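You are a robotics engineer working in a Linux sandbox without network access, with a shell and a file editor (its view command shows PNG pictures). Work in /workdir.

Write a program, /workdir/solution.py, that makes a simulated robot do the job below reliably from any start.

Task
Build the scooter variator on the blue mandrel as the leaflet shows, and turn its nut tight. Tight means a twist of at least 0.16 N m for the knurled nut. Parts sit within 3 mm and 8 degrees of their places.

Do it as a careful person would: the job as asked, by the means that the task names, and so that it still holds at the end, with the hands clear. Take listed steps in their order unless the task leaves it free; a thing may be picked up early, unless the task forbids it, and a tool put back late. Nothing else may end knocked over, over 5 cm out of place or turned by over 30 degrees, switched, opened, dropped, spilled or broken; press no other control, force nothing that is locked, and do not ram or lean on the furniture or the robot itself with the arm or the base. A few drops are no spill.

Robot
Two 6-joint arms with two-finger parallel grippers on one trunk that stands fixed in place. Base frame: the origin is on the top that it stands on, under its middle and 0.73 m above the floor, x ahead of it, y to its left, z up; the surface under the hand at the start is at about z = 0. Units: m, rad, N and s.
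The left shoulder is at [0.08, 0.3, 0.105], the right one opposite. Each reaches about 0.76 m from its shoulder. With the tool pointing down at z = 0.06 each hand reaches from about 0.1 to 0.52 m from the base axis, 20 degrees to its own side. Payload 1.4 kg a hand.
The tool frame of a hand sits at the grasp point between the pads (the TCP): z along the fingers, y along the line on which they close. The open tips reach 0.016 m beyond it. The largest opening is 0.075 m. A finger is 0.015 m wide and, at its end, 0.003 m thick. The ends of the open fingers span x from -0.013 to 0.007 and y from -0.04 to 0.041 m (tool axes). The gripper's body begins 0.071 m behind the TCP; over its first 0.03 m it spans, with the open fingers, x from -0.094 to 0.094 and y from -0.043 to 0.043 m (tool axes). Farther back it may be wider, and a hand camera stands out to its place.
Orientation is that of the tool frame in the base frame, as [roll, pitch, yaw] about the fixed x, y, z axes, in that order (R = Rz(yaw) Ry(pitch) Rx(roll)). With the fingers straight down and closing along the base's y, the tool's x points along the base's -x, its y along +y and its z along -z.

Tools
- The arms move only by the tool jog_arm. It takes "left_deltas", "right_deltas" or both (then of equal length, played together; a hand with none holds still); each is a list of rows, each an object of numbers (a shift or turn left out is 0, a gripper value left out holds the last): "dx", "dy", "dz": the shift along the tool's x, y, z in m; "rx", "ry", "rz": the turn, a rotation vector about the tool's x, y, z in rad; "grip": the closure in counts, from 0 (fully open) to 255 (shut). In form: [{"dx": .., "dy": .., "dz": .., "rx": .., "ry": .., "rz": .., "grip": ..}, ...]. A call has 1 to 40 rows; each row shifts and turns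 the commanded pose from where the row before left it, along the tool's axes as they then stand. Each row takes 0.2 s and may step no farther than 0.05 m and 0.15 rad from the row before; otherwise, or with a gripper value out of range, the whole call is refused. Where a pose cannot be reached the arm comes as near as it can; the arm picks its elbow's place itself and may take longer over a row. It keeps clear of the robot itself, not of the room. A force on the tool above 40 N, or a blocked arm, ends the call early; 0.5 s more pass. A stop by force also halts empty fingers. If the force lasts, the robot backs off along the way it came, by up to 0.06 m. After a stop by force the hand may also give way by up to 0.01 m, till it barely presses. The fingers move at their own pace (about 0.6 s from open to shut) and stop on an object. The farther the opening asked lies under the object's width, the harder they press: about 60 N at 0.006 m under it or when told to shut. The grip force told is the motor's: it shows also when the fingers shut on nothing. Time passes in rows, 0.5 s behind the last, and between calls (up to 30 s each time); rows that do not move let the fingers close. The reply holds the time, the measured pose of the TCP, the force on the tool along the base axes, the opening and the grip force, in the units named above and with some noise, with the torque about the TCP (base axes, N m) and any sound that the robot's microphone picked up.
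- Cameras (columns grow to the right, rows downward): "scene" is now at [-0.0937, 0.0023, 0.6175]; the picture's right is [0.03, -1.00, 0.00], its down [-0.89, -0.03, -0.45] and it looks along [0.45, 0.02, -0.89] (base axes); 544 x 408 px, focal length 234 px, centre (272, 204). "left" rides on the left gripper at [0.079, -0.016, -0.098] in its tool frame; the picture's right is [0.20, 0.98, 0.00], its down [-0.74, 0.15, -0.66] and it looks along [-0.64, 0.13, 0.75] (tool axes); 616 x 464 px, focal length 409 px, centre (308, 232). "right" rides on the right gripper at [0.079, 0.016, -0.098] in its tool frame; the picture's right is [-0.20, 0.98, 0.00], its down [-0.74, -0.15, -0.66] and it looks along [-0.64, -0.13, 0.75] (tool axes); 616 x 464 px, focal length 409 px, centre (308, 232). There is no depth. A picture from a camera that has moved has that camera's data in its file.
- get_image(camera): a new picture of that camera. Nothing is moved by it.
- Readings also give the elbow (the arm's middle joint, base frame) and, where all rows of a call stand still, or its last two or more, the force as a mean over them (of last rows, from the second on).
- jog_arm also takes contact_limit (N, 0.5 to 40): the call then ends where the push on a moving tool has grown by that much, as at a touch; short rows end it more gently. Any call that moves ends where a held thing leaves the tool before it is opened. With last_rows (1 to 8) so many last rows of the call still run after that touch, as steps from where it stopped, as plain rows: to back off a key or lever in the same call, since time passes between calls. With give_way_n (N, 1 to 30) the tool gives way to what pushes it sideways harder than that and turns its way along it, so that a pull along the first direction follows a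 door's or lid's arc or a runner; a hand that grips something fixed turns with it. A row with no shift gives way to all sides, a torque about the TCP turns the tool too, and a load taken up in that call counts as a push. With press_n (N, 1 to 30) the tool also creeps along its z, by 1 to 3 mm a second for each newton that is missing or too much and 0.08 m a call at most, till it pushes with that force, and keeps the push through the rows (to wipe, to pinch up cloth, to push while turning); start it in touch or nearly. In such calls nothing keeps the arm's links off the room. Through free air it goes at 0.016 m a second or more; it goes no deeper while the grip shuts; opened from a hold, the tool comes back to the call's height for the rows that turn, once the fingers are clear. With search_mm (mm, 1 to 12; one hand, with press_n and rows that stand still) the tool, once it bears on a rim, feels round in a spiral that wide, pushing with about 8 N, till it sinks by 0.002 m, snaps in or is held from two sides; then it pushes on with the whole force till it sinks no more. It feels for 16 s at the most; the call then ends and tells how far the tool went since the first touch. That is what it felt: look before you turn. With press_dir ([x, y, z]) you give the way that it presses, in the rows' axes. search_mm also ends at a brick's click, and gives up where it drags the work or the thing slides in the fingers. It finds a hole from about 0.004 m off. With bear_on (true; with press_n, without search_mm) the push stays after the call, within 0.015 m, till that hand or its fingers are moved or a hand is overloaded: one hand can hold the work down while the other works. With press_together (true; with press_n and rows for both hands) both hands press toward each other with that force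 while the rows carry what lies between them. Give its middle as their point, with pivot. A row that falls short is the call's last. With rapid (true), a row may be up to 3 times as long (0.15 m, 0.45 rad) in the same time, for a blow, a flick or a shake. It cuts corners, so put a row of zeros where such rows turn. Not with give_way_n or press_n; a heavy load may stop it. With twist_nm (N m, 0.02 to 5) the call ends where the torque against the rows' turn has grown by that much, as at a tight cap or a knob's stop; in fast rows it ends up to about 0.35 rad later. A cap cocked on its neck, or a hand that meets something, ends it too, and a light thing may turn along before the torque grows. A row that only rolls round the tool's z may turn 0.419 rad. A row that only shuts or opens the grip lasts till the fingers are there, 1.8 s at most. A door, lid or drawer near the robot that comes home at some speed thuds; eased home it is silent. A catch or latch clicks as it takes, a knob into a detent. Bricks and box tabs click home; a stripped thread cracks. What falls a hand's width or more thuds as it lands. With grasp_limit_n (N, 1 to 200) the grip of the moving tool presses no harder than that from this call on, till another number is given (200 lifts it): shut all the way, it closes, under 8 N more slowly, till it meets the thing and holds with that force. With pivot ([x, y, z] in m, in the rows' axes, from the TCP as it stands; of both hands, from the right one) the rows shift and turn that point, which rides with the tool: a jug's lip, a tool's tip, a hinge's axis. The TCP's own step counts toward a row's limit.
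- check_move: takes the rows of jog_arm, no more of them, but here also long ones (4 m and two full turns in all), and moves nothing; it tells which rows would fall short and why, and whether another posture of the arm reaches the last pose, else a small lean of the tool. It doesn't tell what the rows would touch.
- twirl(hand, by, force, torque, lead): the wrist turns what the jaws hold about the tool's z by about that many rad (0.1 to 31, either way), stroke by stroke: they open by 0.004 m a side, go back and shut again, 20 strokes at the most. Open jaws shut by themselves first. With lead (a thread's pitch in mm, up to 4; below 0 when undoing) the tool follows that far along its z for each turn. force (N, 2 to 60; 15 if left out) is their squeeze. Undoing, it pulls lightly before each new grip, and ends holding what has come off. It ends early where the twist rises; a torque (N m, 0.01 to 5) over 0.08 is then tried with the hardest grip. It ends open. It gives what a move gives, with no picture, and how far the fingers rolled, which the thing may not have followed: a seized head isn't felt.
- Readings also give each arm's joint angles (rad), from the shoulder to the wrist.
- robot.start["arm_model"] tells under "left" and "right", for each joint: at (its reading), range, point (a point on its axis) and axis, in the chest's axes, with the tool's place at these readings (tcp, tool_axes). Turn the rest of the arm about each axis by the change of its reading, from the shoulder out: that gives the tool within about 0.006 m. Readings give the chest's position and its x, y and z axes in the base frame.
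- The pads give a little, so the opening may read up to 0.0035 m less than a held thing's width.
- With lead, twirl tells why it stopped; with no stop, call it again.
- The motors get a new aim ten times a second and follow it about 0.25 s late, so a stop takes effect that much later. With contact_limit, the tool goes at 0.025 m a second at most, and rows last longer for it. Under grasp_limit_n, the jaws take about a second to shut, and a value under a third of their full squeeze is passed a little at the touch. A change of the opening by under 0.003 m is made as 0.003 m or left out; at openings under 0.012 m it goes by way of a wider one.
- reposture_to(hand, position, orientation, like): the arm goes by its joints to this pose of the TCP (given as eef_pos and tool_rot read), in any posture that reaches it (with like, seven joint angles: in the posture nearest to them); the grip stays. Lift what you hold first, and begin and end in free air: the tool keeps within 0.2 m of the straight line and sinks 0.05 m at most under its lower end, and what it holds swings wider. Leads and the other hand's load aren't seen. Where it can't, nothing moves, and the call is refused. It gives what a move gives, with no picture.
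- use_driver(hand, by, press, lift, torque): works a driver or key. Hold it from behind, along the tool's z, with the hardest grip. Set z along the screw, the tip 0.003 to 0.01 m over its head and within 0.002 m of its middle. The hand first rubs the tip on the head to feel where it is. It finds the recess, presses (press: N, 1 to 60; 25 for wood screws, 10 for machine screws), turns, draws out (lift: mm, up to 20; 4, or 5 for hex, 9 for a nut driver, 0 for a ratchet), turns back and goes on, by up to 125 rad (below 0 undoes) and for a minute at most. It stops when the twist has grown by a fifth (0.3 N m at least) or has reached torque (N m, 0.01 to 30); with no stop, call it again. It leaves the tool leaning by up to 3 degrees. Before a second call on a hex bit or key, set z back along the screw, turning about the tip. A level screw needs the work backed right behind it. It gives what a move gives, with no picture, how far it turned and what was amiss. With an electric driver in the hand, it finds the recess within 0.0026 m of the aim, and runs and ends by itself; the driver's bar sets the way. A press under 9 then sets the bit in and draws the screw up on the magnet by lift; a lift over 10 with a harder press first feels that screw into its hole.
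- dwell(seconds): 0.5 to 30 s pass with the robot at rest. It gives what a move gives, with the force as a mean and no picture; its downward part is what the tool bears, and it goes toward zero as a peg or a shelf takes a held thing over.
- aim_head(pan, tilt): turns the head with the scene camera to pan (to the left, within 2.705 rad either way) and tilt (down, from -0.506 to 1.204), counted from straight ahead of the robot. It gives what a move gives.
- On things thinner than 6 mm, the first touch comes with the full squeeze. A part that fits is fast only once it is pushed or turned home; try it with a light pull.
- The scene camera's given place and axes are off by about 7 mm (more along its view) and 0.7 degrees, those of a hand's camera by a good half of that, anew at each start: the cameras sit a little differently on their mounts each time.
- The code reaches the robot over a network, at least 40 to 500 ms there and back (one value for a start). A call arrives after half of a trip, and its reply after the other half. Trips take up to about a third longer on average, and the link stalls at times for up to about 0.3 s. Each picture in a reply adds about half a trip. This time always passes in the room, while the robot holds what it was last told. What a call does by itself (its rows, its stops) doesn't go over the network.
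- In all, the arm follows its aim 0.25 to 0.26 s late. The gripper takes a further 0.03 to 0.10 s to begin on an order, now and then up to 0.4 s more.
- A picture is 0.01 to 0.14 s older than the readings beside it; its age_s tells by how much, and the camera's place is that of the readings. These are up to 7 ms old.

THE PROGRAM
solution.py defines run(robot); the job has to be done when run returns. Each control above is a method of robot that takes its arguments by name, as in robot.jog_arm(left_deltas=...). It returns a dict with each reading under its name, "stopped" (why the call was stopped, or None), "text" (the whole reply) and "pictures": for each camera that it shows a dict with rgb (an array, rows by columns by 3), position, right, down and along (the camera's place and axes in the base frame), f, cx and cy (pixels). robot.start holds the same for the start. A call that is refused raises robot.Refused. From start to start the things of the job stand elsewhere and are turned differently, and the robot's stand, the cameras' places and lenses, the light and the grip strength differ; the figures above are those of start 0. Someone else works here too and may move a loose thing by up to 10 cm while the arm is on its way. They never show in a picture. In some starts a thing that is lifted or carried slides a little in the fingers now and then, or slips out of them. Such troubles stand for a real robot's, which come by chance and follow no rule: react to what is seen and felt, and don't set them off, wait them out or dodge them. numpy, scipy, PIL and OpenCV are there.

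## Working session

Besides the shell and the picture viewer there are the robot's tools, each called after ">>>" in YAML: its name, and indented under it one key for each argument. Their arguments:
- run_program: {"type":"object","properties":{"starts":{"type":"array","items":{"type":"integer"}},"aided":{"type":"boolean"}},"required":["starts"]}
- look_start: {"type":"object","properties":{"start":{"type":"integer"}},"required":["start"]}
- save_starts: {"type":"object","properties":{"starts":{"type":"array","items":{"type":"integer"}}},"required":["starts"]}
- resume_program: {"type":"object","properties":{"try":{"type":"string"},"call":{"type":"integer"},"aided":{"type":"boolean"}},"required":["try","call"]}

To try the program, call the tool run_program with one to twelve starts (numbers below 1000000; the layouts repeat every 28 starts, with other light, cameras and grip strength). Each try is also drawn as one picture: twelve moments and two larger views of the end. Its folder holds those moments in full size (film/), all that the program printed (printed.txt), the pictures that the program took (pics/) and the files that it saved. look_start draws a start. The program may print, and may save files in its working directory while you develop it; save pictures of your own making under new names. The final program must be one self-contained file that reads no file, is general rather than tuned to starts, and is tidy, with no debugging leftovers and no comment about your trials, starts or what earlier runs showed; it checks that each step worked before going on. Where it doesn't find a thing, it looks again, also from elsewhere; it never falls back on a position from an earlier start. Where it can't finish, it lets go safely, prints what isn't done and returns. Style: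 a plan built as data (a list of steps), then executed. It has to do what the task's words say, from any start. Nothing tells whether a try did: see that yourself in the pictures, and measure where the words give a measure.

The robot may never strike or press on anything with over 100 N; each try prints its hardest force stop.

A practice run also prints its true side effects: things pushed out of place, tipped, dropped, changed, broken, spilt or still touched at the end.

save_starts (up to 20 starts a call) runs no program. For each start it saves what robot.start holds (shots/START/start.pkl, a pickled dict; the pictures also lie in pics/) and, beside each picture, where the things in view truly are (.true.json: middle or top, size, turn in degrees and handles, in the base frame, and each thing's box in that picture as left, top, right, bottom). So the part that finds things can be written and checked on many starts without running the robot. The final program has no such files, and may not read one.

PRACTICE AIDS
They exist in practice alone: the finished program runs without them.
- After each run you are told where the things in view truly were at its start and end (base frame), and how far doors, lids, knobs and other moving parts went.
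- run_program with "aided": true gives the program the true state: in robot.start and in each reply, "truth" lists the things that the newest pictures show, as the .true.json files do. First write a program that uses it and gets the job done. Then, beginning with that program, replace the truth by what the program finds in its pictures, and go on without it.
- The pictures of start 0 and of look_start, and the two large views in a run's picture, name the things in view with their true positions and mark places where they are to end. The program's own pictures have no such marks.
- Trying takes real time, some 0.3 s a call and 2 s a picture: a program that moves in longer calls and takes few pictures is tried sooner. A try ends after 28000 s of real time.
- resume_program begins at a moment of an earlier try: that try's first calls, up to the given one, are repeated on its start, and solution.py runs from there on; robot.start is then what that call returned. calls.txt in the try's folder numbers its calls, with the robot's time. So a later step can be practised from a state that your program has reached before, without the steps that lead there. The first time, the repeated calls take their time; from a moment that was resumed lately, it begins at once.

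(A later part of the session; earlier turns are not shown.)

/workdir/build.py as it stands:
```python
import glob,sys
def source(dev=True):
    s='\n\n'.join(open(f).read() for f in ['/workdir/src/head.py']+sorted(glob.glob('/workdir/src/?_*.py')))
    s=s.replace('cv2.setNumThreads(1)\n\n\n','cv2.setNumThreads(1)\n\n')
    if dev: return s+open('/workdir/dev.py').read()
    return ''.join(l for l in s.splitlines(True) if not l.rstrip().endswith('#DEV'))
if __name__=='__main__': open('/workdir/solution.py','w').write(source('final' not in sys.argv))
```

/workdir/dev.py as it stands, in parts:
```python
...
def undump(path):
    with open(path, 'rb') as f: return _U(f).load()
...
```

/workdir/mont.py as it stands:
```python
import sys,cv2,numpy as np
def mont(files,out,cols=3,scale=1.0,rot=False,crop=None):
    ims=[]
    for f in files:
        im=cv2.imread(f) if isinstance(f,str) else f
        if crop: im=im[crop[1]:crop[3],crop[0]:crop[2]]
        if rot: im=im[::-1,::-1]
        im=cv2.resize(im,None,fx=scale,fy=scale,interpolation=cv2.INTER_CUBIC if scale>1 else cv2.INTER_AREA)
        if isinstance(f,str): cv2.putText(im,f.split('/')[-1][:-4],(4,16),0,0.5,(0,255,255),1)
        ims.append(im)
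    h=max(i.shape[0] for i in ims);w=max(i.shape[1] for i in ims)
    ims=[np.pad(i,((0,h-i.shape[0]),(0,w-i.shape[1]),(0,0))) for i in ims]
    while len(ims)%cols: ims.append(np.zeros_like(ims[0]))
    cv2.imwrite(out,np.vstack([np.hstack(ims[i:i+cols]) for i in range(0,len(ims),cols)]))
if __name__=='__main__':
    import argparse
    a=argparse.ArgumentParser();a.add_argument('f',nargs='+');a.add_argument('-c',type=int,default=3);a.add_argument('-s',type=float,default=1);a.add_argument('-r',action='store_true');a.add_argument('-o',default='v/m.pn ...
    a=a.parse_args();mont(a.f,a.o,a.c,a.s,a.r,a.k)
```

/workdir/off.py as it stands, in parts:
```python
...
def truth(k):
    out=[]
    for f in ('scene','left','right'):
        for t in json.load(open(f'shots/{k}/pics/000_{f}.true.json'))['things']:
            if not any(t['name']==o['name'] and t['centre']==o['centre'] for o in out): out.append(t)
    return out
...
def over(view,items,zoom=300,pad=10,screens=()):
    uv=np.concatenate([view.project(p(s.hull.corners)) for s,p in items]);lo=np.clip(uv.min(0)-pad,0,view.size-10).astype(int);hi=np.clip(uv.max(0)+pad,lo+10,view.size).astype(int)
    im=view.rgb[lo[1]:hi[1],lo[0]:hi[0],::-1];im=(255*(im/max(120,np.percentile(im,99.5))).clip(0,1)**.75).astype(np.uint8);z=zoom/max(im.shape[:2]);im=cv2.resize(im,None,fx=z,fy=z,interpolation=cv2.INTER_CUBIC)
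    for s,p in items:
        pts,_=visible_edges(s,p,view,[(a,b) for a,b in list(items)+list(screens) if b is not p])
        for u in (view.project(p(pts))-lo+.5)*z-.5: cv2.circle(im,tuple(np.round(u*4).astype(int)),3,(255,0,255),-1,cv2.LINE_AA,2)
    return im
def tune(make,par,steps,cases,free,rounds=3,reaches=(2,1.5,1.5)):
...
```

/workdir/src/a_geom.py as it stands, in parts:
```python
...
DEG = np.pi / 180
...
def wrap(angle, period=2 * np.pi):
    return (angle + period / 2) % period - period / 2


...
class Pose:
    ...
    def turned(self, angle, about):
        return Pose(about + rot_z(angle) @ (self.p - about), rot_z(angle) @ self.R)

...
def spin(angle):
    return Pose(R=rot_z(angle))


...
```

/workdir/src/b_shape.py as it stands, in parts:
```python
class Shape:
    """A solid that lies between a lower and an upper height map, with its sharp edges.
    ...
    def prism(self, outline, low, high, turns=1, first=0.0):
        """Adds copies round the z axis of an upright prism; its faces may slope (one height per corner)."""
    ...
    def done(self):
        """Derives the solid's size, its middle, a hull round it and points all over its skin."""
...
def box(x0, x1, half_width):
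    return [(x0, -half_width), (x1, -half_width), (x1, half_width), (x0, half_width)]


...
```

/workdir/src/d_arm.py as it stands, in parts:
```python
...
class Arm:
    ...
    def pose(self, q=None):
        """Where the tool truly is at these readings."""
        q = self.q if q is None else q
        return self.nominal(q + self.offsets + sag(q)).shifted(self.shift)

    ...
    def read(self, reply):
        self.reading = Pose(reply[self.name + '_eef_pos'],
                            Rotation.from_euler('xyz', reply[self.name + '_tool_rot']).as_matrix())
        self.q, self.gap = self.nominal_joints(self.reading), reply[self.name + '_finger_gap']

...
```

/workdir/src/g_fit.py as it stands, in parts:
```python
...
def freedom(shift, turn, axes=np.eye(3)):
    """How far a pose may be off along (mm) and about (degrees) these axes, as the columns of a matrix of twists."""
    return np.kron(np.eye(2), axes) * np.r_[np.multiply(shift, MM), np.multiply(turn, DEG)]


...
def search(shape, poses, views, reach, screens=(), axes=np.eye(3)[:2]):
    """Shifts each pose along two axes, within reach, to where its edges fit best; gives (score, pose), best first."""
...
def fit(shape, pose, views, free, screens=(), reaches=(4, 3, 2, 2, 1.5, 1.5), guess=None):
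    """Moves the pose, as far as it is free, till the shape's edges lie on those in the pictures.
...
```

>>> run_program:
  starts: [2,17,5,9,13,0,8,11,23]
  aided: true

```text
start 2: the program ran to its end; ended at 66 s after 30 calls; force stops 0; side effects: none; picture: runs/011_start2/film.png
truly, at the start (base frame, m): blue mandrel middle [0.325, 0.345, 0.065], turned -90.0 degrees; finned fixed pulley middle [0.422, 0.502, 0.036], turned -90.0 degrees; sliding pulley middle [0.129, 0.553, 0.024], turned 116.0 degrees; orange roller middle [0.315, 0.246, 0.01], turned 178.0 degrees; orange roller middle [0.176, 0.202, 0.01], turned 170.0 degrees; orange roller middle [0.41, 0.407, 0.01], turned 93.0 degrees; orange roller middle [0.149, 0.246, 0.01], turned 169.0 degrees; orange roller middle [0.444, 0.339, 0.01], turned 51.0 degrees; orange roller middle [0.532, 0.04, 0.01], turned -15.0 degrees; gold ramp plate middle [0.456, 0.237, 0.009], turned 82.0 degrees; white slide middle [0.172, 0.168, 0.009], turned -68.0 degrees; white slide middle [0.378, 0.143, 0.009], turned -144.0 degrees; dark spacer middle [0.351, 0.206, 0.005], turned -153.0 degrees; knurled nut middle [0.369, 0.076, 0.007], turned 66.0 degrees; silver cylinder head middle [0.425, -0.465, 0.017], turned -90.0 degrees; dome nut middle [0.225, -0.262, 0.013], turned -90.0 degrees
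truly, at the end (base frame, m): blue mandrel middle [0.325, 0.345, 0.065], turned -90.0 degrees; finned fixed pulley middle [0.435, 0.497, 0.036], turned -91.0 degrees; steel boss middle [0.305, 0.5, 0.017], turned 82.0 degrees; sliding pulley middle [0.129, 0.553, 0.024], turned 116.0 degrees; orange roller middle [0.315, 0.246, 0.01], turned 178.0 degrees; orange roller middle [0.176, 0.202, 0.01], turned 170.0 degrees; orange roller middle [0.149, 0.246, 0.01], turned 169.0 degrees; orange roller middle [0.532, 0.04, 0.01], turned -15.0 degrees; gold ramp plate middle [0.456, 0.237, 0.009], turned 82.0 degrees; white slide middle [0.172, 0.168, 0.009], turned -68.0 degrees; white slide middle [0.378, 0.143, 0.009], turned -144.0 degrees; dark spacer middle [0.351, 0.206, 0.005], turned -153.0 degrees; knurled nut middle [0.369, 0.076, 0.007], turned 66.0 degrees; pulley rest middle [0.433, 0.498, 0.022], turned -90.0 degrees; shim rest middle [0.219, 0.41, 0.008], turned -84.0 degrees; variator leaflet middle [0.628, 0.279, 0.133], turned -91.0 degrees

start 17: the program ran to its end; ended at 28 s after 15 calls; force stops 0; side effects: none; picture: runs/011_start17/film.png
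truly, at the start (base frame, m): blue mandrel middle [0.352, 0.129, 0.065], turned -101.0 degrees; finned fixed pulley middle [0.43, 0.287, 0.036], turned -101.0 degrees; brass shim middle [0.24, 0.216, 0.017], turned -99.0 degrees; steel boss middle [0.447, 0.073, 0.017], turned 157.0 degrees; sliding pulley middle [0.166, 0.389, 0.024], turned 91.0 degrees; orange roller middle [0.213, 0.087, 0.01], turned 112.0 degrees; orange roller middle [0.421, -0.12, 0.01], turned 83.0 degrees; orange roller middle [0.511, -0.16, 0.01], turned -101.0 degrees; orange roller middle [0.311, -0.008, 0.01], turned 99.0 degrees; orange roller middle [0.325, 0.322, 0.01], turned -107.0 degrees; orange roller middle [0.38, -0.142, 0.01], turned 20.0 degrees; gold ramp plate middle [0.404, -0.015, 0.009], turned -85.0 degrees; white slide middle [0.302, -0.21, 0.009], turned 7.0 degrees; white slide middle [0.49, 0.134, 0.009], turned -130.0 degrees; white slide middle [0.443, 0.128, 0.009], turned -51.0 degrees; dark spacer middle [0.165, 0.205, 0.005], turned 89.0 degrees
truly, at the end (base frame, m): blue mandrel middle [0.352, 0.129, 0.065], turned -101.0 degrees; finned fixed pulley middle [0.43, 0.287, 0.036], turned -101.0 degrees; brass shim middle [0.24, 0.216, 0.017], turned -99.0 degrees; steel boss middle [0.447, 0.073, 0.017], turned 157.0 degrees; sliding pulley middle [0.166, 0.389, 0.024], turned 91.0 degrees; orange roller middle [0.213, 0.087, 0.01], turned 112.0 degrees; orange roller middle [0.421, -0.12, 0.01], turned 83.0 degrees; orange roller middle [0.511, -0.16, 0.01], turned -101.0 degrees; orange roller middle [0.311, -0.008, 0.01], turned 99.0 degrees; orange roller middle [0.325, 0.322, 0.01], turned -107.0 degrees; orange roller middle [0.38, -0.142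, 0.01], turned 20.0 degrees; gold ramp plate middle [0.404, -0.015, 0.009], turned -85.0 degrees; white slide middle [0.302, -0.21, 0.009], turned 7.0 degrees; dark spacer middle [0.165, 0.205, 0.005], turned 89.0 degrees; knurled nut middle [0.404, 0.406, 0.007], turned -41.0 degrees; pulley rest middle [0.43, 0.287, 0.022], turned -101.0 degrees
x: the fixed pulley is no longer in its place

start 5: the program ran to its end; ended at 64 s after 27 calls; force stops 0; side effects: none; picture: runs/011_start5/film.png
truly, at the start (base frame, m): blue mandrel middle [0.325, 0.095, 0.065], turned -90.0 degrees; finned fixed pulley middle [0.454, 0.262, 0.036], turned -96.0 degrees; brass shim middle [0.207, 0.127, 0.017], turned -102.0 degrees; steel boss middle [0.216, 0.036, 0.017], turned -10.0 degrees; sliding pulley middle [0.204, 0.329, 0.024], turned 19.0 degrees; orange roller middle [0.256, 0.232, 0.01], turned -88.0 degrees; orange roller middle [0.13, -0.096, 0.01], turned -128.0 degrees; orange roller middle [0.149, 0.2, 0.01], turned 17.0 degrees; orange roller middle [0.48, 0.057, 0.01], turned 50.0 degrees; orange roller middle [0.31, -0.155, 0.01], turned 105.0 degrees; orange roller middle [0.475, -0.107, 0.01], turned -61.0 degrees; gold ramp plate middle [0.344, -0.053, 0.009], turned -178.0 degrees; white slide middle [0.085, -0.057, 0.009], turned -148.0 degrees; white slide middle [0.49, -0.171, 0.009], turned -131.0 degrees; white slide middle [0.518, -0.24, 0.009], turned -30.0 degrees; dark spacer middle [0.479, 0.158, 0.005], turned -122.0 degrees
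truly, at the end (base frame, m): blue mandrel middle [0.325, 0.095, 0.065], turned -90.0 degrees; finned fixed pulley middle [0.468, 0.262, 0.036], turned -95.0 degrees; brass shim middle [0.207, 0.127, 0.017], turned -102.0 degrees; steel boss middle [0.216, 0.036, 0.017], turned -10.0 degrees; sliding pulley middle [0.204, 0.329, 0.024], turned 19.0 degrees; orange roller middle [0.256, 0.232, 0.01], turned -88.0 degrees; orange roller middle [0.13, -0.096, 0.01], turned -128.0 degrees; orange roller middle [0.149, 0.2, 0.01], turned 17.0 degrees; orange roller middle [0.48, 0.057, 0.01], turned 50.0 degrees; orange roller middle [0.31, -0.155, 0.01], turned 105.0 degrees; orange roller middle [0.475, -0.107, 0.01], turned -61.0 degrees; gold ramp plate middle [0.344, -0.053, 0.009], turned -178.0 degrees; white slide middle [0.085, -0.057, 0.009], turned -148.0 degrees; white slide middle [0.49, -0.171, 0.009], turned -131.0 degrees; white slide middle [0.518, -0.24, 0.009], turned -30.0 degrees; dark spacer middle [0.479, 0.158, 0.005], turned -122.0 degrees

start 9: the program ran to its end; ended at 63 s after 25 calls; force stops 0; side effects: none; picture: runs/011_start9/film.png
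truly, at the start (base frame, m): blue mandrel middle [0.348, 0.136, 0.065], turned -117.0 degrees; finned fixed pulley middle [0.371, 0.317, 0.036], turned -77.0 degrees; steel boss middle [0.395, -0.021, 0.017], turned -108.0 degrees; sliding pulley middle [0.208, 0.426, 0.024], turned -1.0 degrees; orange roller middle [0.145, 0.302, 0.01], turned 126.0 degrees; orange roller middle [0.297, 0.01, 0.008], turned 39.0 degrees; orange roller middle [0.241, 0.15, 0.01], turned -24.0 degrees; orange roller middle [0.2, 0.118, 0.01], turned 158.0 degrees; orange roller middle [0.172, -0.035, 0.01], turned -92.0 degrees; orange roller middle [0.17, 0.199, 0.01], turned 116.0 degrees; gold ramp plate middle [0.429, -0.119, 0.009], turned 107.0 degrees; white slide middle [0.157, 0.06, 0.009], turned 84.0 degrees; white slide middle [0.115, -0.047, 0.009], turned 135.0 degrees; dark spacer middle [0.115, 0.147, 0.005], turned 71.0 degrees; knurled nut middle [0.481, 0.14, 0.007], turned 62.0 degrees; black finned cylinder middle [0.4, -0.251, 0.034], turned -90.0 degrees
truly, at the end (base frame, m): blue mandrel middle [0.348, 0.136, 0.065], turned -117.0 degrees; finned fixed pulley middle [0.386, 0.328, 0.036], turned -79.0 degrees; steel boss middle [0.395, -0.021, 0.017], turned -108.0 degrees; sliding pulley middle [0.208, 0.426, 0.024], turned -1.0 degrees; orange roller middle [0.145, 0.302, 0.01], turned 126.0 degrees; orange roller middle [0.297, 0.01, 0.008], turned 39.0 degrees; orange roller middle [0.241, 0.15, 0.01], turned -24.0 degrees; orange roller middle [0.2, 0.118, 0.01], turned 158.0 degrees; orange roller middle [0.172, -0.035, 0.01], turned -92.0 degrees; orange roller middle [0.17, 0.199, 0.01], turned 116.0 degrees; gold ramp plate middle [0.429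, -0.119, 0.009], turned 107.0 degrees; white slide middle [0.157, 0.06, 0.009], turned 84.0 degrees; white slide middle [0.115, -0.047, 0.009], turned 135.0 degrees; dark spacer middle [0.115, 0.147, 0.005], turned 71.0 degrees; knurled nut middle [0.481, 0.14, 0.007], turned 62.0 degrees; pulley rest middle [0.385, 0.327, 0.022], turned -79.0 degrees

start 13: the program ran to its end; ended at 60 s after 26 calls; force stops 0; side effects: none; picture: runs/011_start13/film.png
truly, at the start (base frame, m): blue mandrel middle [0.339, 0.133, 0.065], turned -86.0 degrees; finned fixed pulley middle [0.364, 0.316, 0.036], turned -81.0 degrees; brass shim middle [0.186, 0.183, 0.017], turned -115.0 degrees; steel boss middle [0.102, 0.129, 0.017], turned 68.0 degrees; sliding pulley middle [0.198, 0.375, 0.024], turned -35.0 degrees; orange roller middle [0.371, -0.009, 0.01], turned 70.0 degrees; orange roller middle [0.316, -0.098, 0.01], turned -140.0 degrees; orange roller middle [0.155, 0.012, 0.01], turned -145.0 degrees; orange roller middle [0.497, -0.102, 0.01], turned 25.0 degrees; orange roller middle [0.19, 0.127, 0.01], turned -104.0 degrees; orange roller middle [0.21, 0.079, 0.01], turned -51.0 degrees; gold ramp plate middle [0.463, 0.113, 0.009], turned 176.0 degrees; white slide middle [0.127, -0.092, 0.009], turned -1.0 degrees; white slide middle [0.362, -0.058, 0.009], turned 180.0 degrees; white slide middle [0.405, -0.084, 0.009], turned -56.0 degrees; dark spacer middle [0.416, -0.039, 0.005], turned -54.0 degrees
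truly, at the end (base frame, m): blue mandrel middle [0.339, 0.133, 0.065], turned -86.0 degrees; finned fixed pulley middle [0.393, 0.295, 0.036], turned -83.0 degrees; brass shim middle [0.186, 0.183, 0.017], turned -115.0 degrees; steel boss middle [0.102, 0.129, 0.017], turned 68.0 degrees; sliding pulley middle [0.198, 0.375, 0.024], turned -35.0 degrees; orange roller middle [0.371, -0.009, 0.01], turned 70.0 degrees; orange roller middle [0.316, -0.098, 0.01], turned -140.0 degrees; orange roller middle [0.155, 0.012, 0.01], turned -145.0 degrees; orange roller middle [0.497, -0.102, 0.01], turned 25.0 degrees; orange roller middle [0.19, 0.127, 0.01], turned -104.0 degrees; orange roller middle [0.21, 0.079, 0.01], turned -51.0 degrees; gold ramp plate middle [0.463, 0.113, 0.009], turned 176.0 degrees; white slide middle [0.127, -0.092, 0.009], turned -1.0 degrees; white slide middle [0.362, -0.058, 0.009], turned 180.0 degrees; white slide middle [0.405, -0.084, 0.009], turned -56.0 degrees; dark spacer middle [0.416, -0.039, 0.005], turned -54.0 degrees

start 0: the program ran to its end; ended at 74 s after 30 calls; force stops 0; side effects: var fan is still touched; picture: runs/011_start0/film.png
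truly, at the start (base frame, m): blue mandrel middle [0.275, 0.045, 0.065], turned -90.0 degrees; finned fixed pulley middle [0.402, 0.12, 0.036], turned -93.0 degrees; brass shim middle [0.25, 0.141, 0.017], turned -88.0 degrees; steel boss middle [0.347, 0.294, 0.017], turned -45.0 degrees; sliding pulley middle [0.237, 0.26, 0.024], turned -3.0 degrees; orange roller middle [0.42, -0.02, 0.01], turned 79.0 degrees; orange roller middle [0.016, -0.137, 0.01], turned 27.0 degrees; orange roller middle [0.27, -0.094, 0.01], turned 146.0 degrees; orange roller middle [0.076, -0.026, 0.01], turned 45.0 degrees; orange roller middle [0.117, -0.163, 0.01], turned 153.0 degrees; orange roller middle [0.281, -0.038, 0.01], turned 26.0 degrees; gold ramp plate middle [0.359, -0.176, 0.009], turned 114.0 degrees; white slide middle [0.361, 0.0, 0.009], turned 108.0 degrees; white slide middle [0.116, -0.116, 0.009], turned -112.0 degrees; white slide middle [0.448, 0.03, 0.009], turned -6.0 degrees; dark spacer middle [0.153, -0.017, 0.005], turned 89.0 degrees
truly, at the end (base frame, m): blue mandrel middle [0.275, 0.045, 0.065], turned -90.0 degrees; finned fixed pulley middle [0.403, 0.139, 0.052], turned -68.0 degrees; brass shim middle [0.25, 0.141, 0.017], turned -88.0 degrees; steel boss middle [0.347, 0.294, 0.017], turned -45.0 degrees; sliding pulley middle [0.237, 0.26, 0.024], turned -3.0 degrees; orange roller middle [0.42, -0.02, 0.01], turned 79.0 degrees; orange roller middle [0.016, -0.137, 0.01], turned 27.0 degrees; orange roller middle [0.27, -0.094, 0.01], turned 146.0 degrees; orange roller middle [0.076, -0.026, 0.01], turned 45.0 degrees; orange roller middle [0.117, -0.163, 0.01], turned 153.0 degrees; orange roller middle [0.281, -0.038, 0.01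], turned 26.0 degrees; gold ramp plate middle [0.359, -0.176, 0.009], turned 114.0 degrees; white slide middle [0.361, 0.0, 0.009], turned 108.0 degrees; white slide middle [0.116, -0.116, 0.009], turned -112.0 degrees; white slide middle [0.448, 0.03, 0.009], turned -6.0 degrees; dark spacer middle [0.153, -0.017, 0.005], turned 89.0 degrees

start 8: the program ran to its end; ended at 62 s after 26 calls; force stops 0; side effects: var fan is still touched; picture: runs/011_start8/film.png
truly, at the start (base frame, m): blue mandrel middle [0.277, 0.092, 0.065], turned -91.0 degrees; finned fixed pulley middle [0.382, 0.243, 0.036], turned -81.0 degrees; brass shim middle [0.1, 0.088, 0.017], turned -113.0 degrees; steel boss middle [0.165, 0.114, 0.017], turned 17.0 degrees; sliding pulley middle [0.223, 0.313, 0.024], turned -45.0 degrees; orange roller middle [0.375, -0.154, 0.01], turned 45.0 degrees; orange roller middle [0.365, -0.05, 0.01], turned 155.0 degrees; orange roller middle [0.412, -0.065, 0.01], turned -53.0 degrees; orange roller middle [0.377, 0.062, 0.01], turned 89.0 degrees; orange roller middle [0.26, -0.074, 0.01], turned 30.0 degrees; orange roller middle [0.18, -0.156, 0.018], turned -37.0 degrees; gold ramp plate middle [0.099, -0.132, 0.009], turned -99.0 degrees; white slide middle [0.122, 0.012, 0.009], turned 50.0 degrees; white slide middle [0.419, 0.051, 0.009], turned 72.0 degrees; white slide middle [0.38, 0.102, 0.009], turned -140.0 degrees; dark spacer middle [0.112, 0.154, 0.005], turned 56.0 degrees
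truly, at the end (base frame, m): blue mandrel middle [0.277, 0.092, 0.065], turned -91.0 degrees; finned fixed pulley middle [0.383, 0.243, 0.08], turned -81.0 degrees; brass shim middle [0.1, 0.088, 0.017], turned -113.0 degrees; steel boss middle [0.165, 0.114, 0.017], turned 17.0 degrees; sliding pulley middle [0.223, 0.313, 0.024], turned -45.0 degrees; orange roller middle [0.375, -0.154, 0.01], turned 45.0 degrees; orange roller middle [0.365, -0.05, 0.01], turned 155.0 degrees; orange roller middle [0.412, -0.065, 0.01], turned -53.0 degrees; orange roller middle [0.377, 0.062, 0.01], turned 89.0 degrees; orange roller middle [0.26, -0.074, 0.01], turned 30.0 degrees; orange roller middle [0.18, -0.156, 0.018], turned -37.0 degrees; gold ramp plate middle [0.099, -0.132, 0.009], turned -99.0 degrees; white slide middle [0.122, 0.012, 0.009], turned 50.0 degrees; white slide middle [0.419, 0.051, 0.009], turned 72.0 degrees; white slide middle [0.38, 0.102, 0.009], turned -140.0 degrees; dark spacer middle [0.112, 0.154, 0.005], turned 56.0 degrees

start 11: the program ran to its end; ended at 64 s after 25 calls; force stops 0; side effects: none; picture: runs/011_start11/film.png
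truly, at the start (base frame, m): blue mandrel middle [0.325, 0.447, 0.065], turned -88.0 degrees; finned fixed pulley middle [0.407, 0.653, 0.036], turned -61.0 degrees; brass shim middle [0.196, 0.428, 0.017], turned -81.0 degrees; steel boss middle [0.142, 0.529, 0.017], turned 84.0 degrees; sliding pulley middle [0.164, 0.659, 0.024], turned -54.0 degrees; orange roller middle [0.312, 0.159, 0.008], turned 75.0 degrees; orange roller middle [0.428, 0.212, 0.01], turned 166.0 degrees; orange roller middle [0.24, 0.336, 0.01], turned 58.0 degrees; orange roller middle [0.463, 0.271, 0.01], turned 63.0 degrees; gold ramp plate middle [0.357, 0.297, 0.009], turned -107.0 degrees; white slide middle [0.397, 0.152, 0.009], turned -12.0 degrees; dark spacer middle [0.148, 0.196, 0.005], turned -167.0 degrees; knurled nut middle [0.441, 0.545, 0.007], turned 96.0 degrees; silver cylinder head middle [0.425, -0.365, 0.017], turned -90.0 degrees; black reed valve middle [0.315, -0.39, 0.028], turned -90.0 degrees; reed valve rest middle [0.315, -0.39, 0.015], turned -90.0 degrees
truly, at the end (base frame, m): blue mandrel middle [0.325, 0.447, 0.065], turned -88.0 degrees; finned fixed pulley middle [0.404, 0.67, 0.036], turned -43.0 degrees; steel boss middle [0.142, 0.529, 0.017], turned 84.0 degrees; sliding pulley middle [0.164, 0.659, 0.024], turned -54.0 degrees; orange roller middle [0.132, 0.459, 0.01], turned 40.0 degrees; orange roller middle [0.312, 0.159, 0.008], turned 75.0 degrees; orange roller middle [0.428, 0.212, 0.01], turned 166.0 degrees; orange roller middle [0.24, 0.336, 0.01], turned 58.0 degrees; orange roller middle [0.463, 0.271, 0.01], turned 63.0 degrees; gold ramp plate middle [0.357, 0.297, 0.009], turned -107.0 degrees; white slide middle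 [0.397, 0.152, 0.009], turned -12.0 degrees; dark spacer middle [0.148, 0.196, 0.005], turned -167.0 degrees; knurled nut middle [0.441, 0.545, 0.007], turned 96.0 degrees; pulley rest middle [0.411, 0.649, 0.022], turned -56.0 degrees; variator leaflet middle [0.631, 0.43, 0.133], turned -90.0 degrees; black reed valve middle [0.315, -0.39, 0.028], turned -90.0 degrees
x: the left arm stopped: stopped in row 4 (left hand): the held thing left the tool; the commanded pose is now the measured one

start 23: the program ran to its end; ended at 68 s after 31 calls; force stops 0; side effects: none; picture: runs/011_start23/film.png
truly, at the start (base frame, m): blue mandrel middle [0.331, 0.041, 0.065], turned -101.0 degrees; finned fixed pulley middle [0.425, 0.196, 0.036], turned -91.0 degrees; steel boss middle [0.452, 0.311, 0.017], turned 161.0 degrees; sliding pulley middle [0.214, 0.242, 0.024], turned -32.0 degrees; orange roller middle [0.305, -0.311, 0.01], turned 176.0 degrees; orange roller middle [0.228, -0.014, 0.01], turned 91.0 degrees; orange roller middle [0.11, 0.104, 0.01], turned -83.0 degrees; orange roller middle [0.177, -0.07, 0.01], turned -73.0 degrees; gold ramp plate middle [0.362, -0.109, 0.009], turned 39.0 degrees; white slide middle [0.163, -0.21, 0.009], turned 167.0 degrees; white slide middle [0.183, -0.112, 0.009], turned -23.0 degrees; white slide middle [0.455, -0.145, 0.009], turned -168.0 degrees; dark spacer middle [0.466, 0.082, 0.005], turned 156.0 degrees; knurled nut middle [0.335, 0.151, 0.007], turned -105.0 degrees; black finned cylinder middle [0.4, -0.351, 0.034], turned -90.0 degrees; pulley rest middle [0.425, 0.196, 0.022], turned -91.0 degrees
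truly, at the end (base frame, m): blue mandrel middle [0.331, 0.041, 0.065], turned -101.0 degrees; finned fixed pulley middle [0.426, 0.195, 0.036], turned -93.0 degrees; steel boss middle [0.452, 0.311, 0.017], turned 161.0 degrees; sliding pulley middle [0.214, 0.242, 0.024], turned -32.0 degrees; orange roller middle [0.305, -0.311, 0.01], turned 176.0 degrees; orange roller middle [0.228, -0.014, 0.01], turned 91.0 degrees; orange roller middle [0.11, 0.104, 0.01], turned -83.0 degrees; orange roller middle [0.177, -0.07, 0.01], turned -73.0 degrees; gold ramp plate middle [0.362, -0.109, 0.009], turned 39.0 degrees; white slide middle [0.163, -0.21, 0.009], turned 167.0 degrees; white slide middle [0.183, -0.112, 0.009], turned -23.0 degrees; dark spacer middle [0.466, 0.082, 0.005], turned 156.0 degrees; knurled nut middle [0.335, 0.151, 0.007], turned -105.0 degrees; pulley rest middle [0.425, 0.195, 0.022], turned -92.0 degrees; variator leaflet middle [0.606, 0.082, 0.133], turned -92.0 degrees; shim rest middle [0.229, 0.073, 0.008], turned -98.0 degrees
```

```bash
cd /workdir && for k in 2 17 5 9 13 0 8 11 23; do echo == $k; grep -v "=====\|cpu" runs/011_start$k/notes.txt | sed 's/array//g' | cut -c1-150; done
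```

```text
== 2
[8 14] ('rim', 20, 3) 1.2577797729711215
[15 25] part fixed pulley 0.55 245 [-2.5  2.  -0.2  0.1  0.2 -4.8]
[15 25]    truth [-2.9  2.3  0.6] tilt 0 0.2 yaw -90.0 -94.8
[19 31] at [  0.2   1.1   5.7  23.  -14.5  -3.5]
[20 33] at [ -0.3   1.2   1.3  14.  -12.8  -2.5]
[21 33] [(([424., 502.,  36.]), 0, -90.0), (([422., 502.,  22.]), 0, -90.0)]
[22 34] gap 0.0 14.120133269710944 [-0.6  0.8  1.1 12.1 -9.8 -2.6]
[23 34] [(([435., 497.,  36.]), 0, -91.0), (([433., 498.,  22.]), 0, -90.0)]
[24 37] gap 0.0 [  0.3  -0.8 -35.6  10.3  -9.3   1. ]
[25 37] [(([435., 497.,  36.]), 0, -91.0), (([433., 498.,  22.]), 0, -90.0)]
[27 62] [(([435., 497.,  36.]), 0, -91.0), (([433., 498.,  22.]), 0, -90.0)]
[30 66] [(([435., 497.,  36.]), 0, -91.0), (([433., 498.,  22.]), 0, -90.0)] 0.0
== 17
[8 16] ('rim', 20, 6) 1.1283023923140443
[15 28] part fixed pulley 0.19 246 [-3.2  2.  -0.1 -0.5  0.2 -3.4]
[15 28]    truth [-5.4  3.  -0.9] tilt 0 0.5 yaw -101.0 -104.4
== 5
[8 14] ('rim', 25, 3) 0.752022821983832
[14 26] part fixed pulley 0.53 257 [-3.7 -1.2 -0.7 -0.   0.5 -4.2]
[14 26]    truth [-6.7 -0.6 -0.7] tilt 0 0.5 yaw -96.0 -100.2
[17 31] at [-1.  -0.3  0.7  3.6 -4.9 -1.1]
[17 31] at [-1.  -0.3  0.7  3.6 -4.9 -1.1]
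[18 31] [(([454., 262.,  36.]), 0, -96.0)]
[19 32] gap 0.0 14.590535027549901 [-2.8  0.  -1.5  6.5  3.9 -2.2]
[20 32] [(([468., 262.,  36.]), 0, -95.0)]
[21 35] gap 0.0 [ -1.5  -1.7 -42.9  -4.1  19.3  -3.6]
[22 35] [(([468., 262.,  36.]), 0, -95.0)]
[24 60] [(([468., 262.,  36.]), 0, -95.0)]
[27 64] [(([468., 262.,  36.]), 0, -95.0)] 0.0
== 9
[8 16] ('rim', 30, 3) 0.9414995313501877
[12 22] part fixed pulley 0.52 322 [-1.5 -2.  -0.4 -0.1  0.1 -3.8]
[12 22]    truth [-4.9 -1.9  0.4] tilt 0 0.2 yaw -77.0 -80.8
[15 28] at [ 0.1 -0.3  0.2  0.5  2.9 -2.7]
[15 28] at [ 0.1 -0.3  0.2  0.5  2.9 -2.7]
[16 28] [(([371., 317.,  36.]), 0, -77.0)]
[17 30] gap 0.0 15.206406460551017 [-0.3 -0.4 -1.  -0.4  5.8 -0.8]
[18 30] [(([386., 328.,  36.]), 0, -79.0)]
[19 33] gap 0.0 [ -0.1   0.8 -39.5   2.4   1.6   4.3]
[20 33] [(([386., 328.,  36.]), 0, -79.0), (([385., 327.,  22.]), 0, -79.0)]
[22 59] [(([386., 328.,  36.]), 0, -79.0), (([385., 327.,  22.]), 0, -79.0)]
[25 63] [(([386., 328.,  36.]), 0, -79.0), (([385., 327.,  22.]), 0, -79.0)] 0.0
== 13
[8 15] ('rim', 35, 2) 0.7076233251422248
[14 23] part fixed pulley 0.6 224 [-1.9 -1.3 -1.2  0.2  0.7 -0.5]
[14 23]    truth [-3.8 -1.5 -1.7] tilt 0 0.7 yaw -81.0 -81.5
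[16 27] at [ 0.   1.2  0.3  3.5 -5.5 -1.4]
[16 27] at [ 0.   1.2  0.3  3.5 -5.5 -1.4]
[17 27] [(([364., 316.,  36.]), 0, -81.0)]
[18 28] gap 0.0 15.549295065137473 [-0.3  1.3 -0.7  5.  -1.7 -1.5]
[19 28] [(([393., 295.,  36.]), 0, -83.0)]
[20 30] gap 0.0 [  0.1   0.4 -39.1   2.   -4.4  -5.4]
[21 30] [(([393., 295.,  36.]), 0, -83.0)]
[23 56] [(([393., 295.,  36.]), 0, -83.0)]
[26 60] [(([393., 295.,  36.]), 0, -83.0)] 0.0
== 0
[8 16] ('fin', 2, 55) 0.4936917020066332
[16 30] part fixed pulley 0.72 119 [ 1.2 -1.2 -0.9 -0.3  0.   3.3]
[16 30]    truth [ 0.4 -2.1 -0.9] tilt 0 0.3 yaw -93.0 -89.7
[18 34] at [  1.6   1.2   6.7  -3.6 -18.6   2.8]
[20 38] at [-0.9 -0.5  2.4 -3.3 -3.7  0.7]
[21 38] [(([402., 119.,  36.]), 0, -93.0)]
[22 39] gap 1.5 22.641144694516054 [-0.5  0.1  2.7 -4.4 -7.   0.9]
[23 39] [(([402., 119.,  35.]), 0, -93.0)]
[24 43] gap 1.5 [  0.1  -2.6 -30.2  -7.4 -18.4  -4.4]
[25 43] [(([402., 119.,  64.]), 1, -93.0)]
[27 69] [(([404., 121.,  45.]), 28, -91.0)]
[30 73] [(([403., 140.,  52.]), 75, -68.0)] 1.5
== 8
[8 15] ('fin', 4, 55) 0.3261555752377209
[13 22] part fixed pulley 0.8 116 [-0.1 -1.6 -0.  -0.1  0.1 -3.1]
[13 22]    truth [-0.6 -1.4  0. ] tilt 0 0.2 yaw -81.0 -84.1
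[14 24] at [  2.3   1.7   4.3  12.8 -14.7   1.6]
[16 28] at [ 2.   2.   1.   9.7 -3.8  0.1]
[17 28] [(([382., 243.,  36.]), 0, -81.0)]
[18 29] gap 43.5 60.553383924682926 [ 1.1  1.5  1.4  8.9 -1.3 -0.7]
[19 29] [(([382., 237.,  36.]), 0, -80.0)]
[20 32] gap 43.5 [  0.1  -4.1 -29.3 -32.2 -13.6  10.6]
[21 32] [(([382., 243.,  63.]), 3, -81.0)]
[23 58] [(([384., 244.,  65.]), 3, -81.0)]
[26 61] [(([383., 243.,  80.]), 3, -81.0)] 43.5
== 11
[8 16] ('fin', 4, 62) 0.3346195549622689
[16 30] part fixed pulley 0.83 110 [ 2.3  0.2 -1.5 -0.1  0.4  3.2]
[16 30]    truth [-4.7 12.4  1.4] tilt 0 0.4 yaw -61.0 -57.8
[17 32] at [-0.2  0.2 -0.9 -2.5  3.4  4.7]
[17 32] at [-0.2  0.2 -0.9 -2.5  3.4  4.7]
[18 32] [(([407., 653.,  36.]), 0, -61.0), (([407., 653.,  22.]), 0, -61.0)]
[19 33] gap 1.6 60.553383924682926 [-2.3 -0.   0.2  1.  10.   6.9]
[20 33] [(([409., 659.,  36.]), 0, -46.0), (([409., 658.,  22.]), 0, -55.0)]
[21 36] gap 1.5 [  2.2   0.5 -25.7  16.4 -19.9  -2.2]
[22 36] [(([407., 660.,  42.]), 19, -49.0), (([408., 658.,  22.]), 0, -56.0)]
[24 62] [(([406., 661.,  43.]), 25, -48.0), (([408., 657.,  22.]), 0, -56.0)]
== 23
[8 14] ('fin', 1, 45) 0.758203354675895
[17 28] part fixed pulley 0.53 147 [ 0.6  0.  -1.3 -0.1 -0.2 -3.1]
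[17 28]    truth [-2.3  0.8 -1.4] tilt 0 0.2 yaw -91.0 -94.1
[19 32] at [ 0.5  0.1  2.9  5.7 -6.6 -5. ]
[21 35] at [  3.7   1.5   1.9  11.4 -25.2  -6.4]
[22 35] [(([425., 195.,  36.]), 0, -92.0), (([425., 196.,  22.]), 0, -91.0)]
[23 36] gap 0.0 2.0 [  3.7   1.5   2.   11.4 -25.2  -6.4]
[24 36] [(([425., 195.,  36.]), 0, -92.0), (([425., 196.,  22.]), 0, -91.0)]
[25 39] gap 0.0 [  0.6  -0.  -37.7  -6.5  -2.6   3.1]
[26 39] [(([426., 195.,  36.]), 0, -93.0), (([425., 195.,  22.]), 0, -92.0)]
[28 64] [(([426., 195.,  36.]), 0, -93.0), (([425., 195.,  22.]), 0, -92.0)]
[31 68] [(([426., 195.,  36.]), 0, -93.0), (([425., 195.,  22.]), 0, -92.0)] 0.0
```

```bash
cd /workdir && ls runs/011_start2/pics runs/011_start2/ov runs/011_start8/pics | grep png | tr '\n' ' '; python - <<'E'
from mont import mont
import glob
f=lambda k,i:sorted(glob.glob(f'runs/011_start{k}/pics/*left.png'))[i]
mont([f(2,1),f(5,1),f(17,1),f(8,-1),f(8,2),f(0,3)],'v/m.png',2)
E
```

```text
000_left.png 000_right.png 000_scene.png 018_left.png 026_left.png 028_left.png 030_left.png 033_left.png 036_left.png 000_left.png 000_right.png 000_scene.png 016_left.png 021_left.png 023_left.png 026_left.png 029_left.png 032_left.png 
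```

View /workdir/v/m.png

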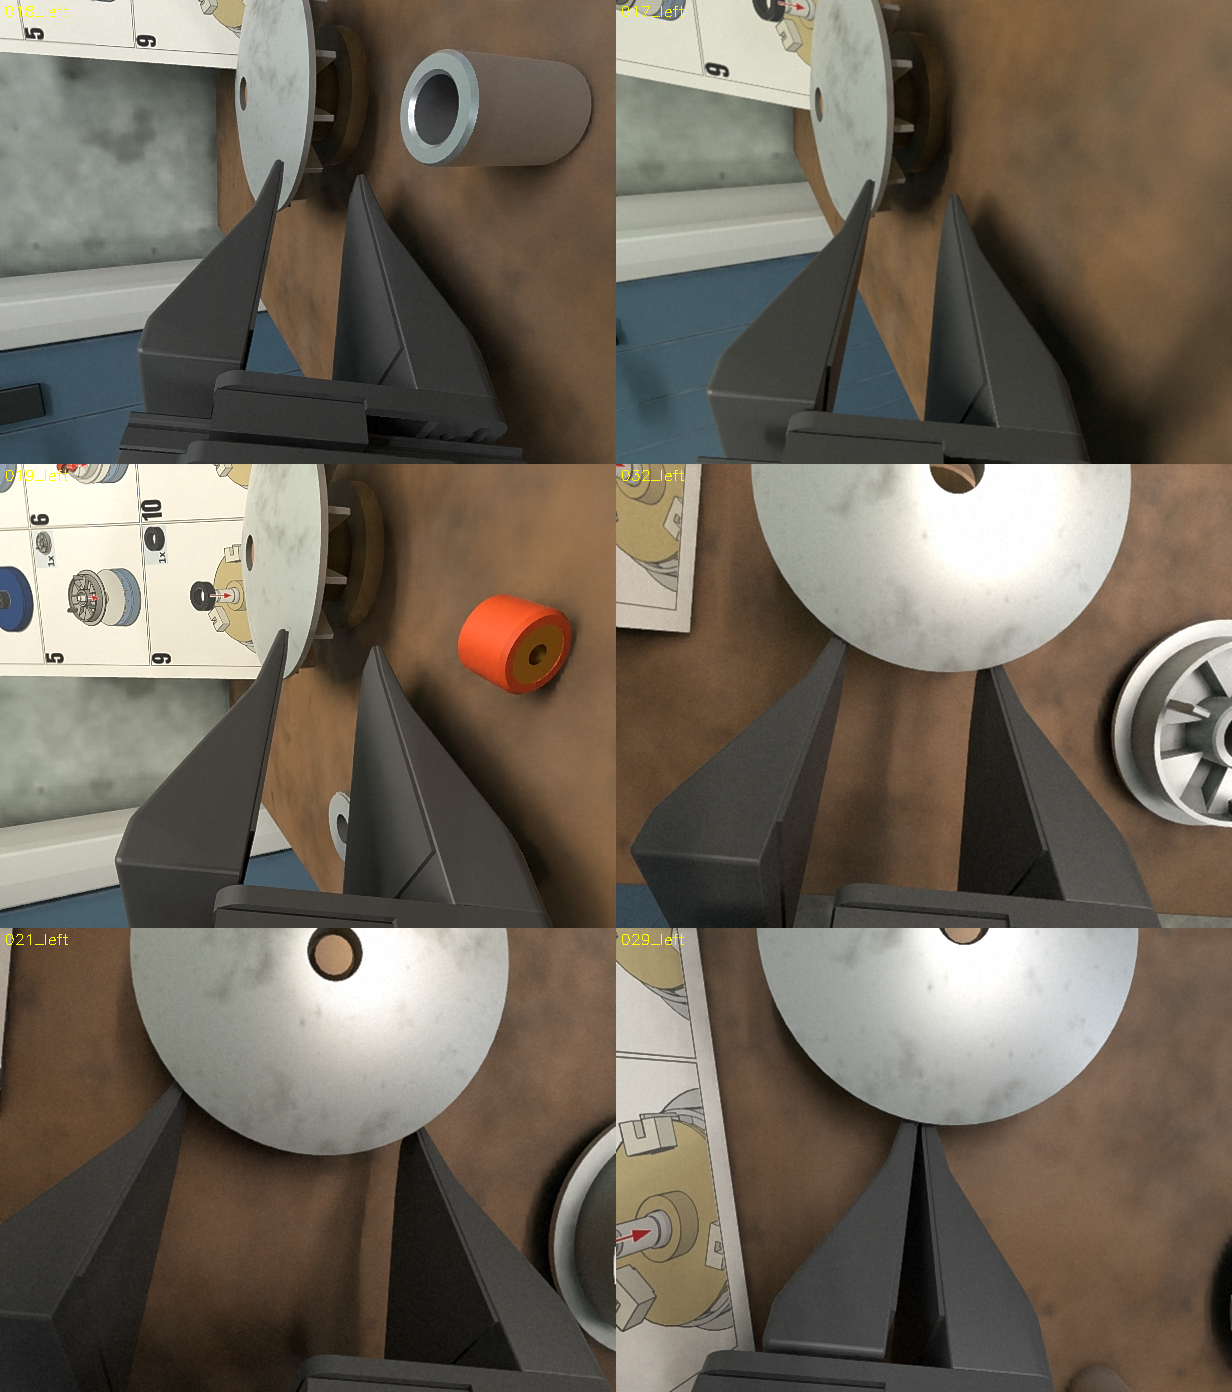

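```bash
cd /workdir && cat > t17.py <<'E'
exec(open('off.py').read())
C=[(k,undump(glob.glob(f'runs/011_start{k}/ov/*part.pkl')[0])) for k in (2,17,5,9,13)]
def make(n=16,r1=53,r0=22,h=1,zl=9.3,zh=11.7,R=54,bore=7.3,top=21,z0=0): return Shape(56).turned((bore,9,top),(12,9,top),(R,zl,zh)).prism(box(r0,r1,h),z0,zl,int(n)).done()
F=freedom((8,8,3),(1,1,15))
best={}
for n in (12,14,15,16,18):
    s=make(n);row=[];cs=[]
    for k,(v,_,p,_) in C:
        yaw=[t for t in truth(k) if 'finned' in t['name']][0]['yaw']
        f=max((fit(s,search(s,[p@spin(a*DEG)],[v],.005)[0][1],[v],F) for a in np.arange(0,360/n,3)),key=lambda f:f.score)
        row+=[f.score*100,wrap(f.pose.yaw/DEG-yaw,360/n)];cs.append([f.pose,[v],[]])
    print(n,np.array(row));best[sum(row[::2])]=n,cs
n,cs=best[max(best)]
par=tune(make,dict(n=n,r1=53,r0=22,h=1,zl=9.3,zh=11.7,R=54,bore=7.3,top=21,z0=0),dict(r1=.8,r0=3,h=.3,zl=.5,zh=.5,z0=.5,bore=.3),cs,F,2)
s=make(**par);mont([over(c[1][0],[(s,c[0])],420) for c in cs],'v/m.png',5)
print([round(wrap(c[0].yaw/DEG-[t for t in truth(k) if 'finned' in t['name']][0]['yaw'],360/n),1) for c,(k,_) in zip(cs,C)])
E
timeout 500 python t17.py
```

```text
12 [ 55.9   0.6  46.1   6.9  57.4 -11.8  57.4  -5.5  66.3  -6.5]
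14 [57.6  8.  44.3  1.1 56.5  5.4 56.2  7.5 65.9  8.5]
15 [60.6  1.  42.1 -1.5 57.4  0.1 60.9  0.3 67.7 -0.5]
16 [55.4 -4.9 44.4 -9.1 53.6 -4.4 54.7 -5.7 64.3 -7.2]
18 [51.1  8.4 37.1 -2.6 51.1  8.1 51.5  4.5 60.7 -0.2]
0.605 {'n': 15, 'r1': 53.8, 'r0': 25.0, 'h': 1, 'zl': 9.3, 'zh': 11.7, 'R': 54, 'bore': 7.0, 'top': 21, 'z0': 0}
0.714 {'n': 15, 'r1': 51.8, 'r0': 26.5, 'h': 1.15, 'zl': 9.05, 'zh': 11.45, 'R': 54, 'bore': 7.0, 'top': 21, 'z0': 0.25}
[np.float64(1.1), np.float64(-0.7), np.float64(0.3), np.float64(0.6), np.float64(-0.3)]
```

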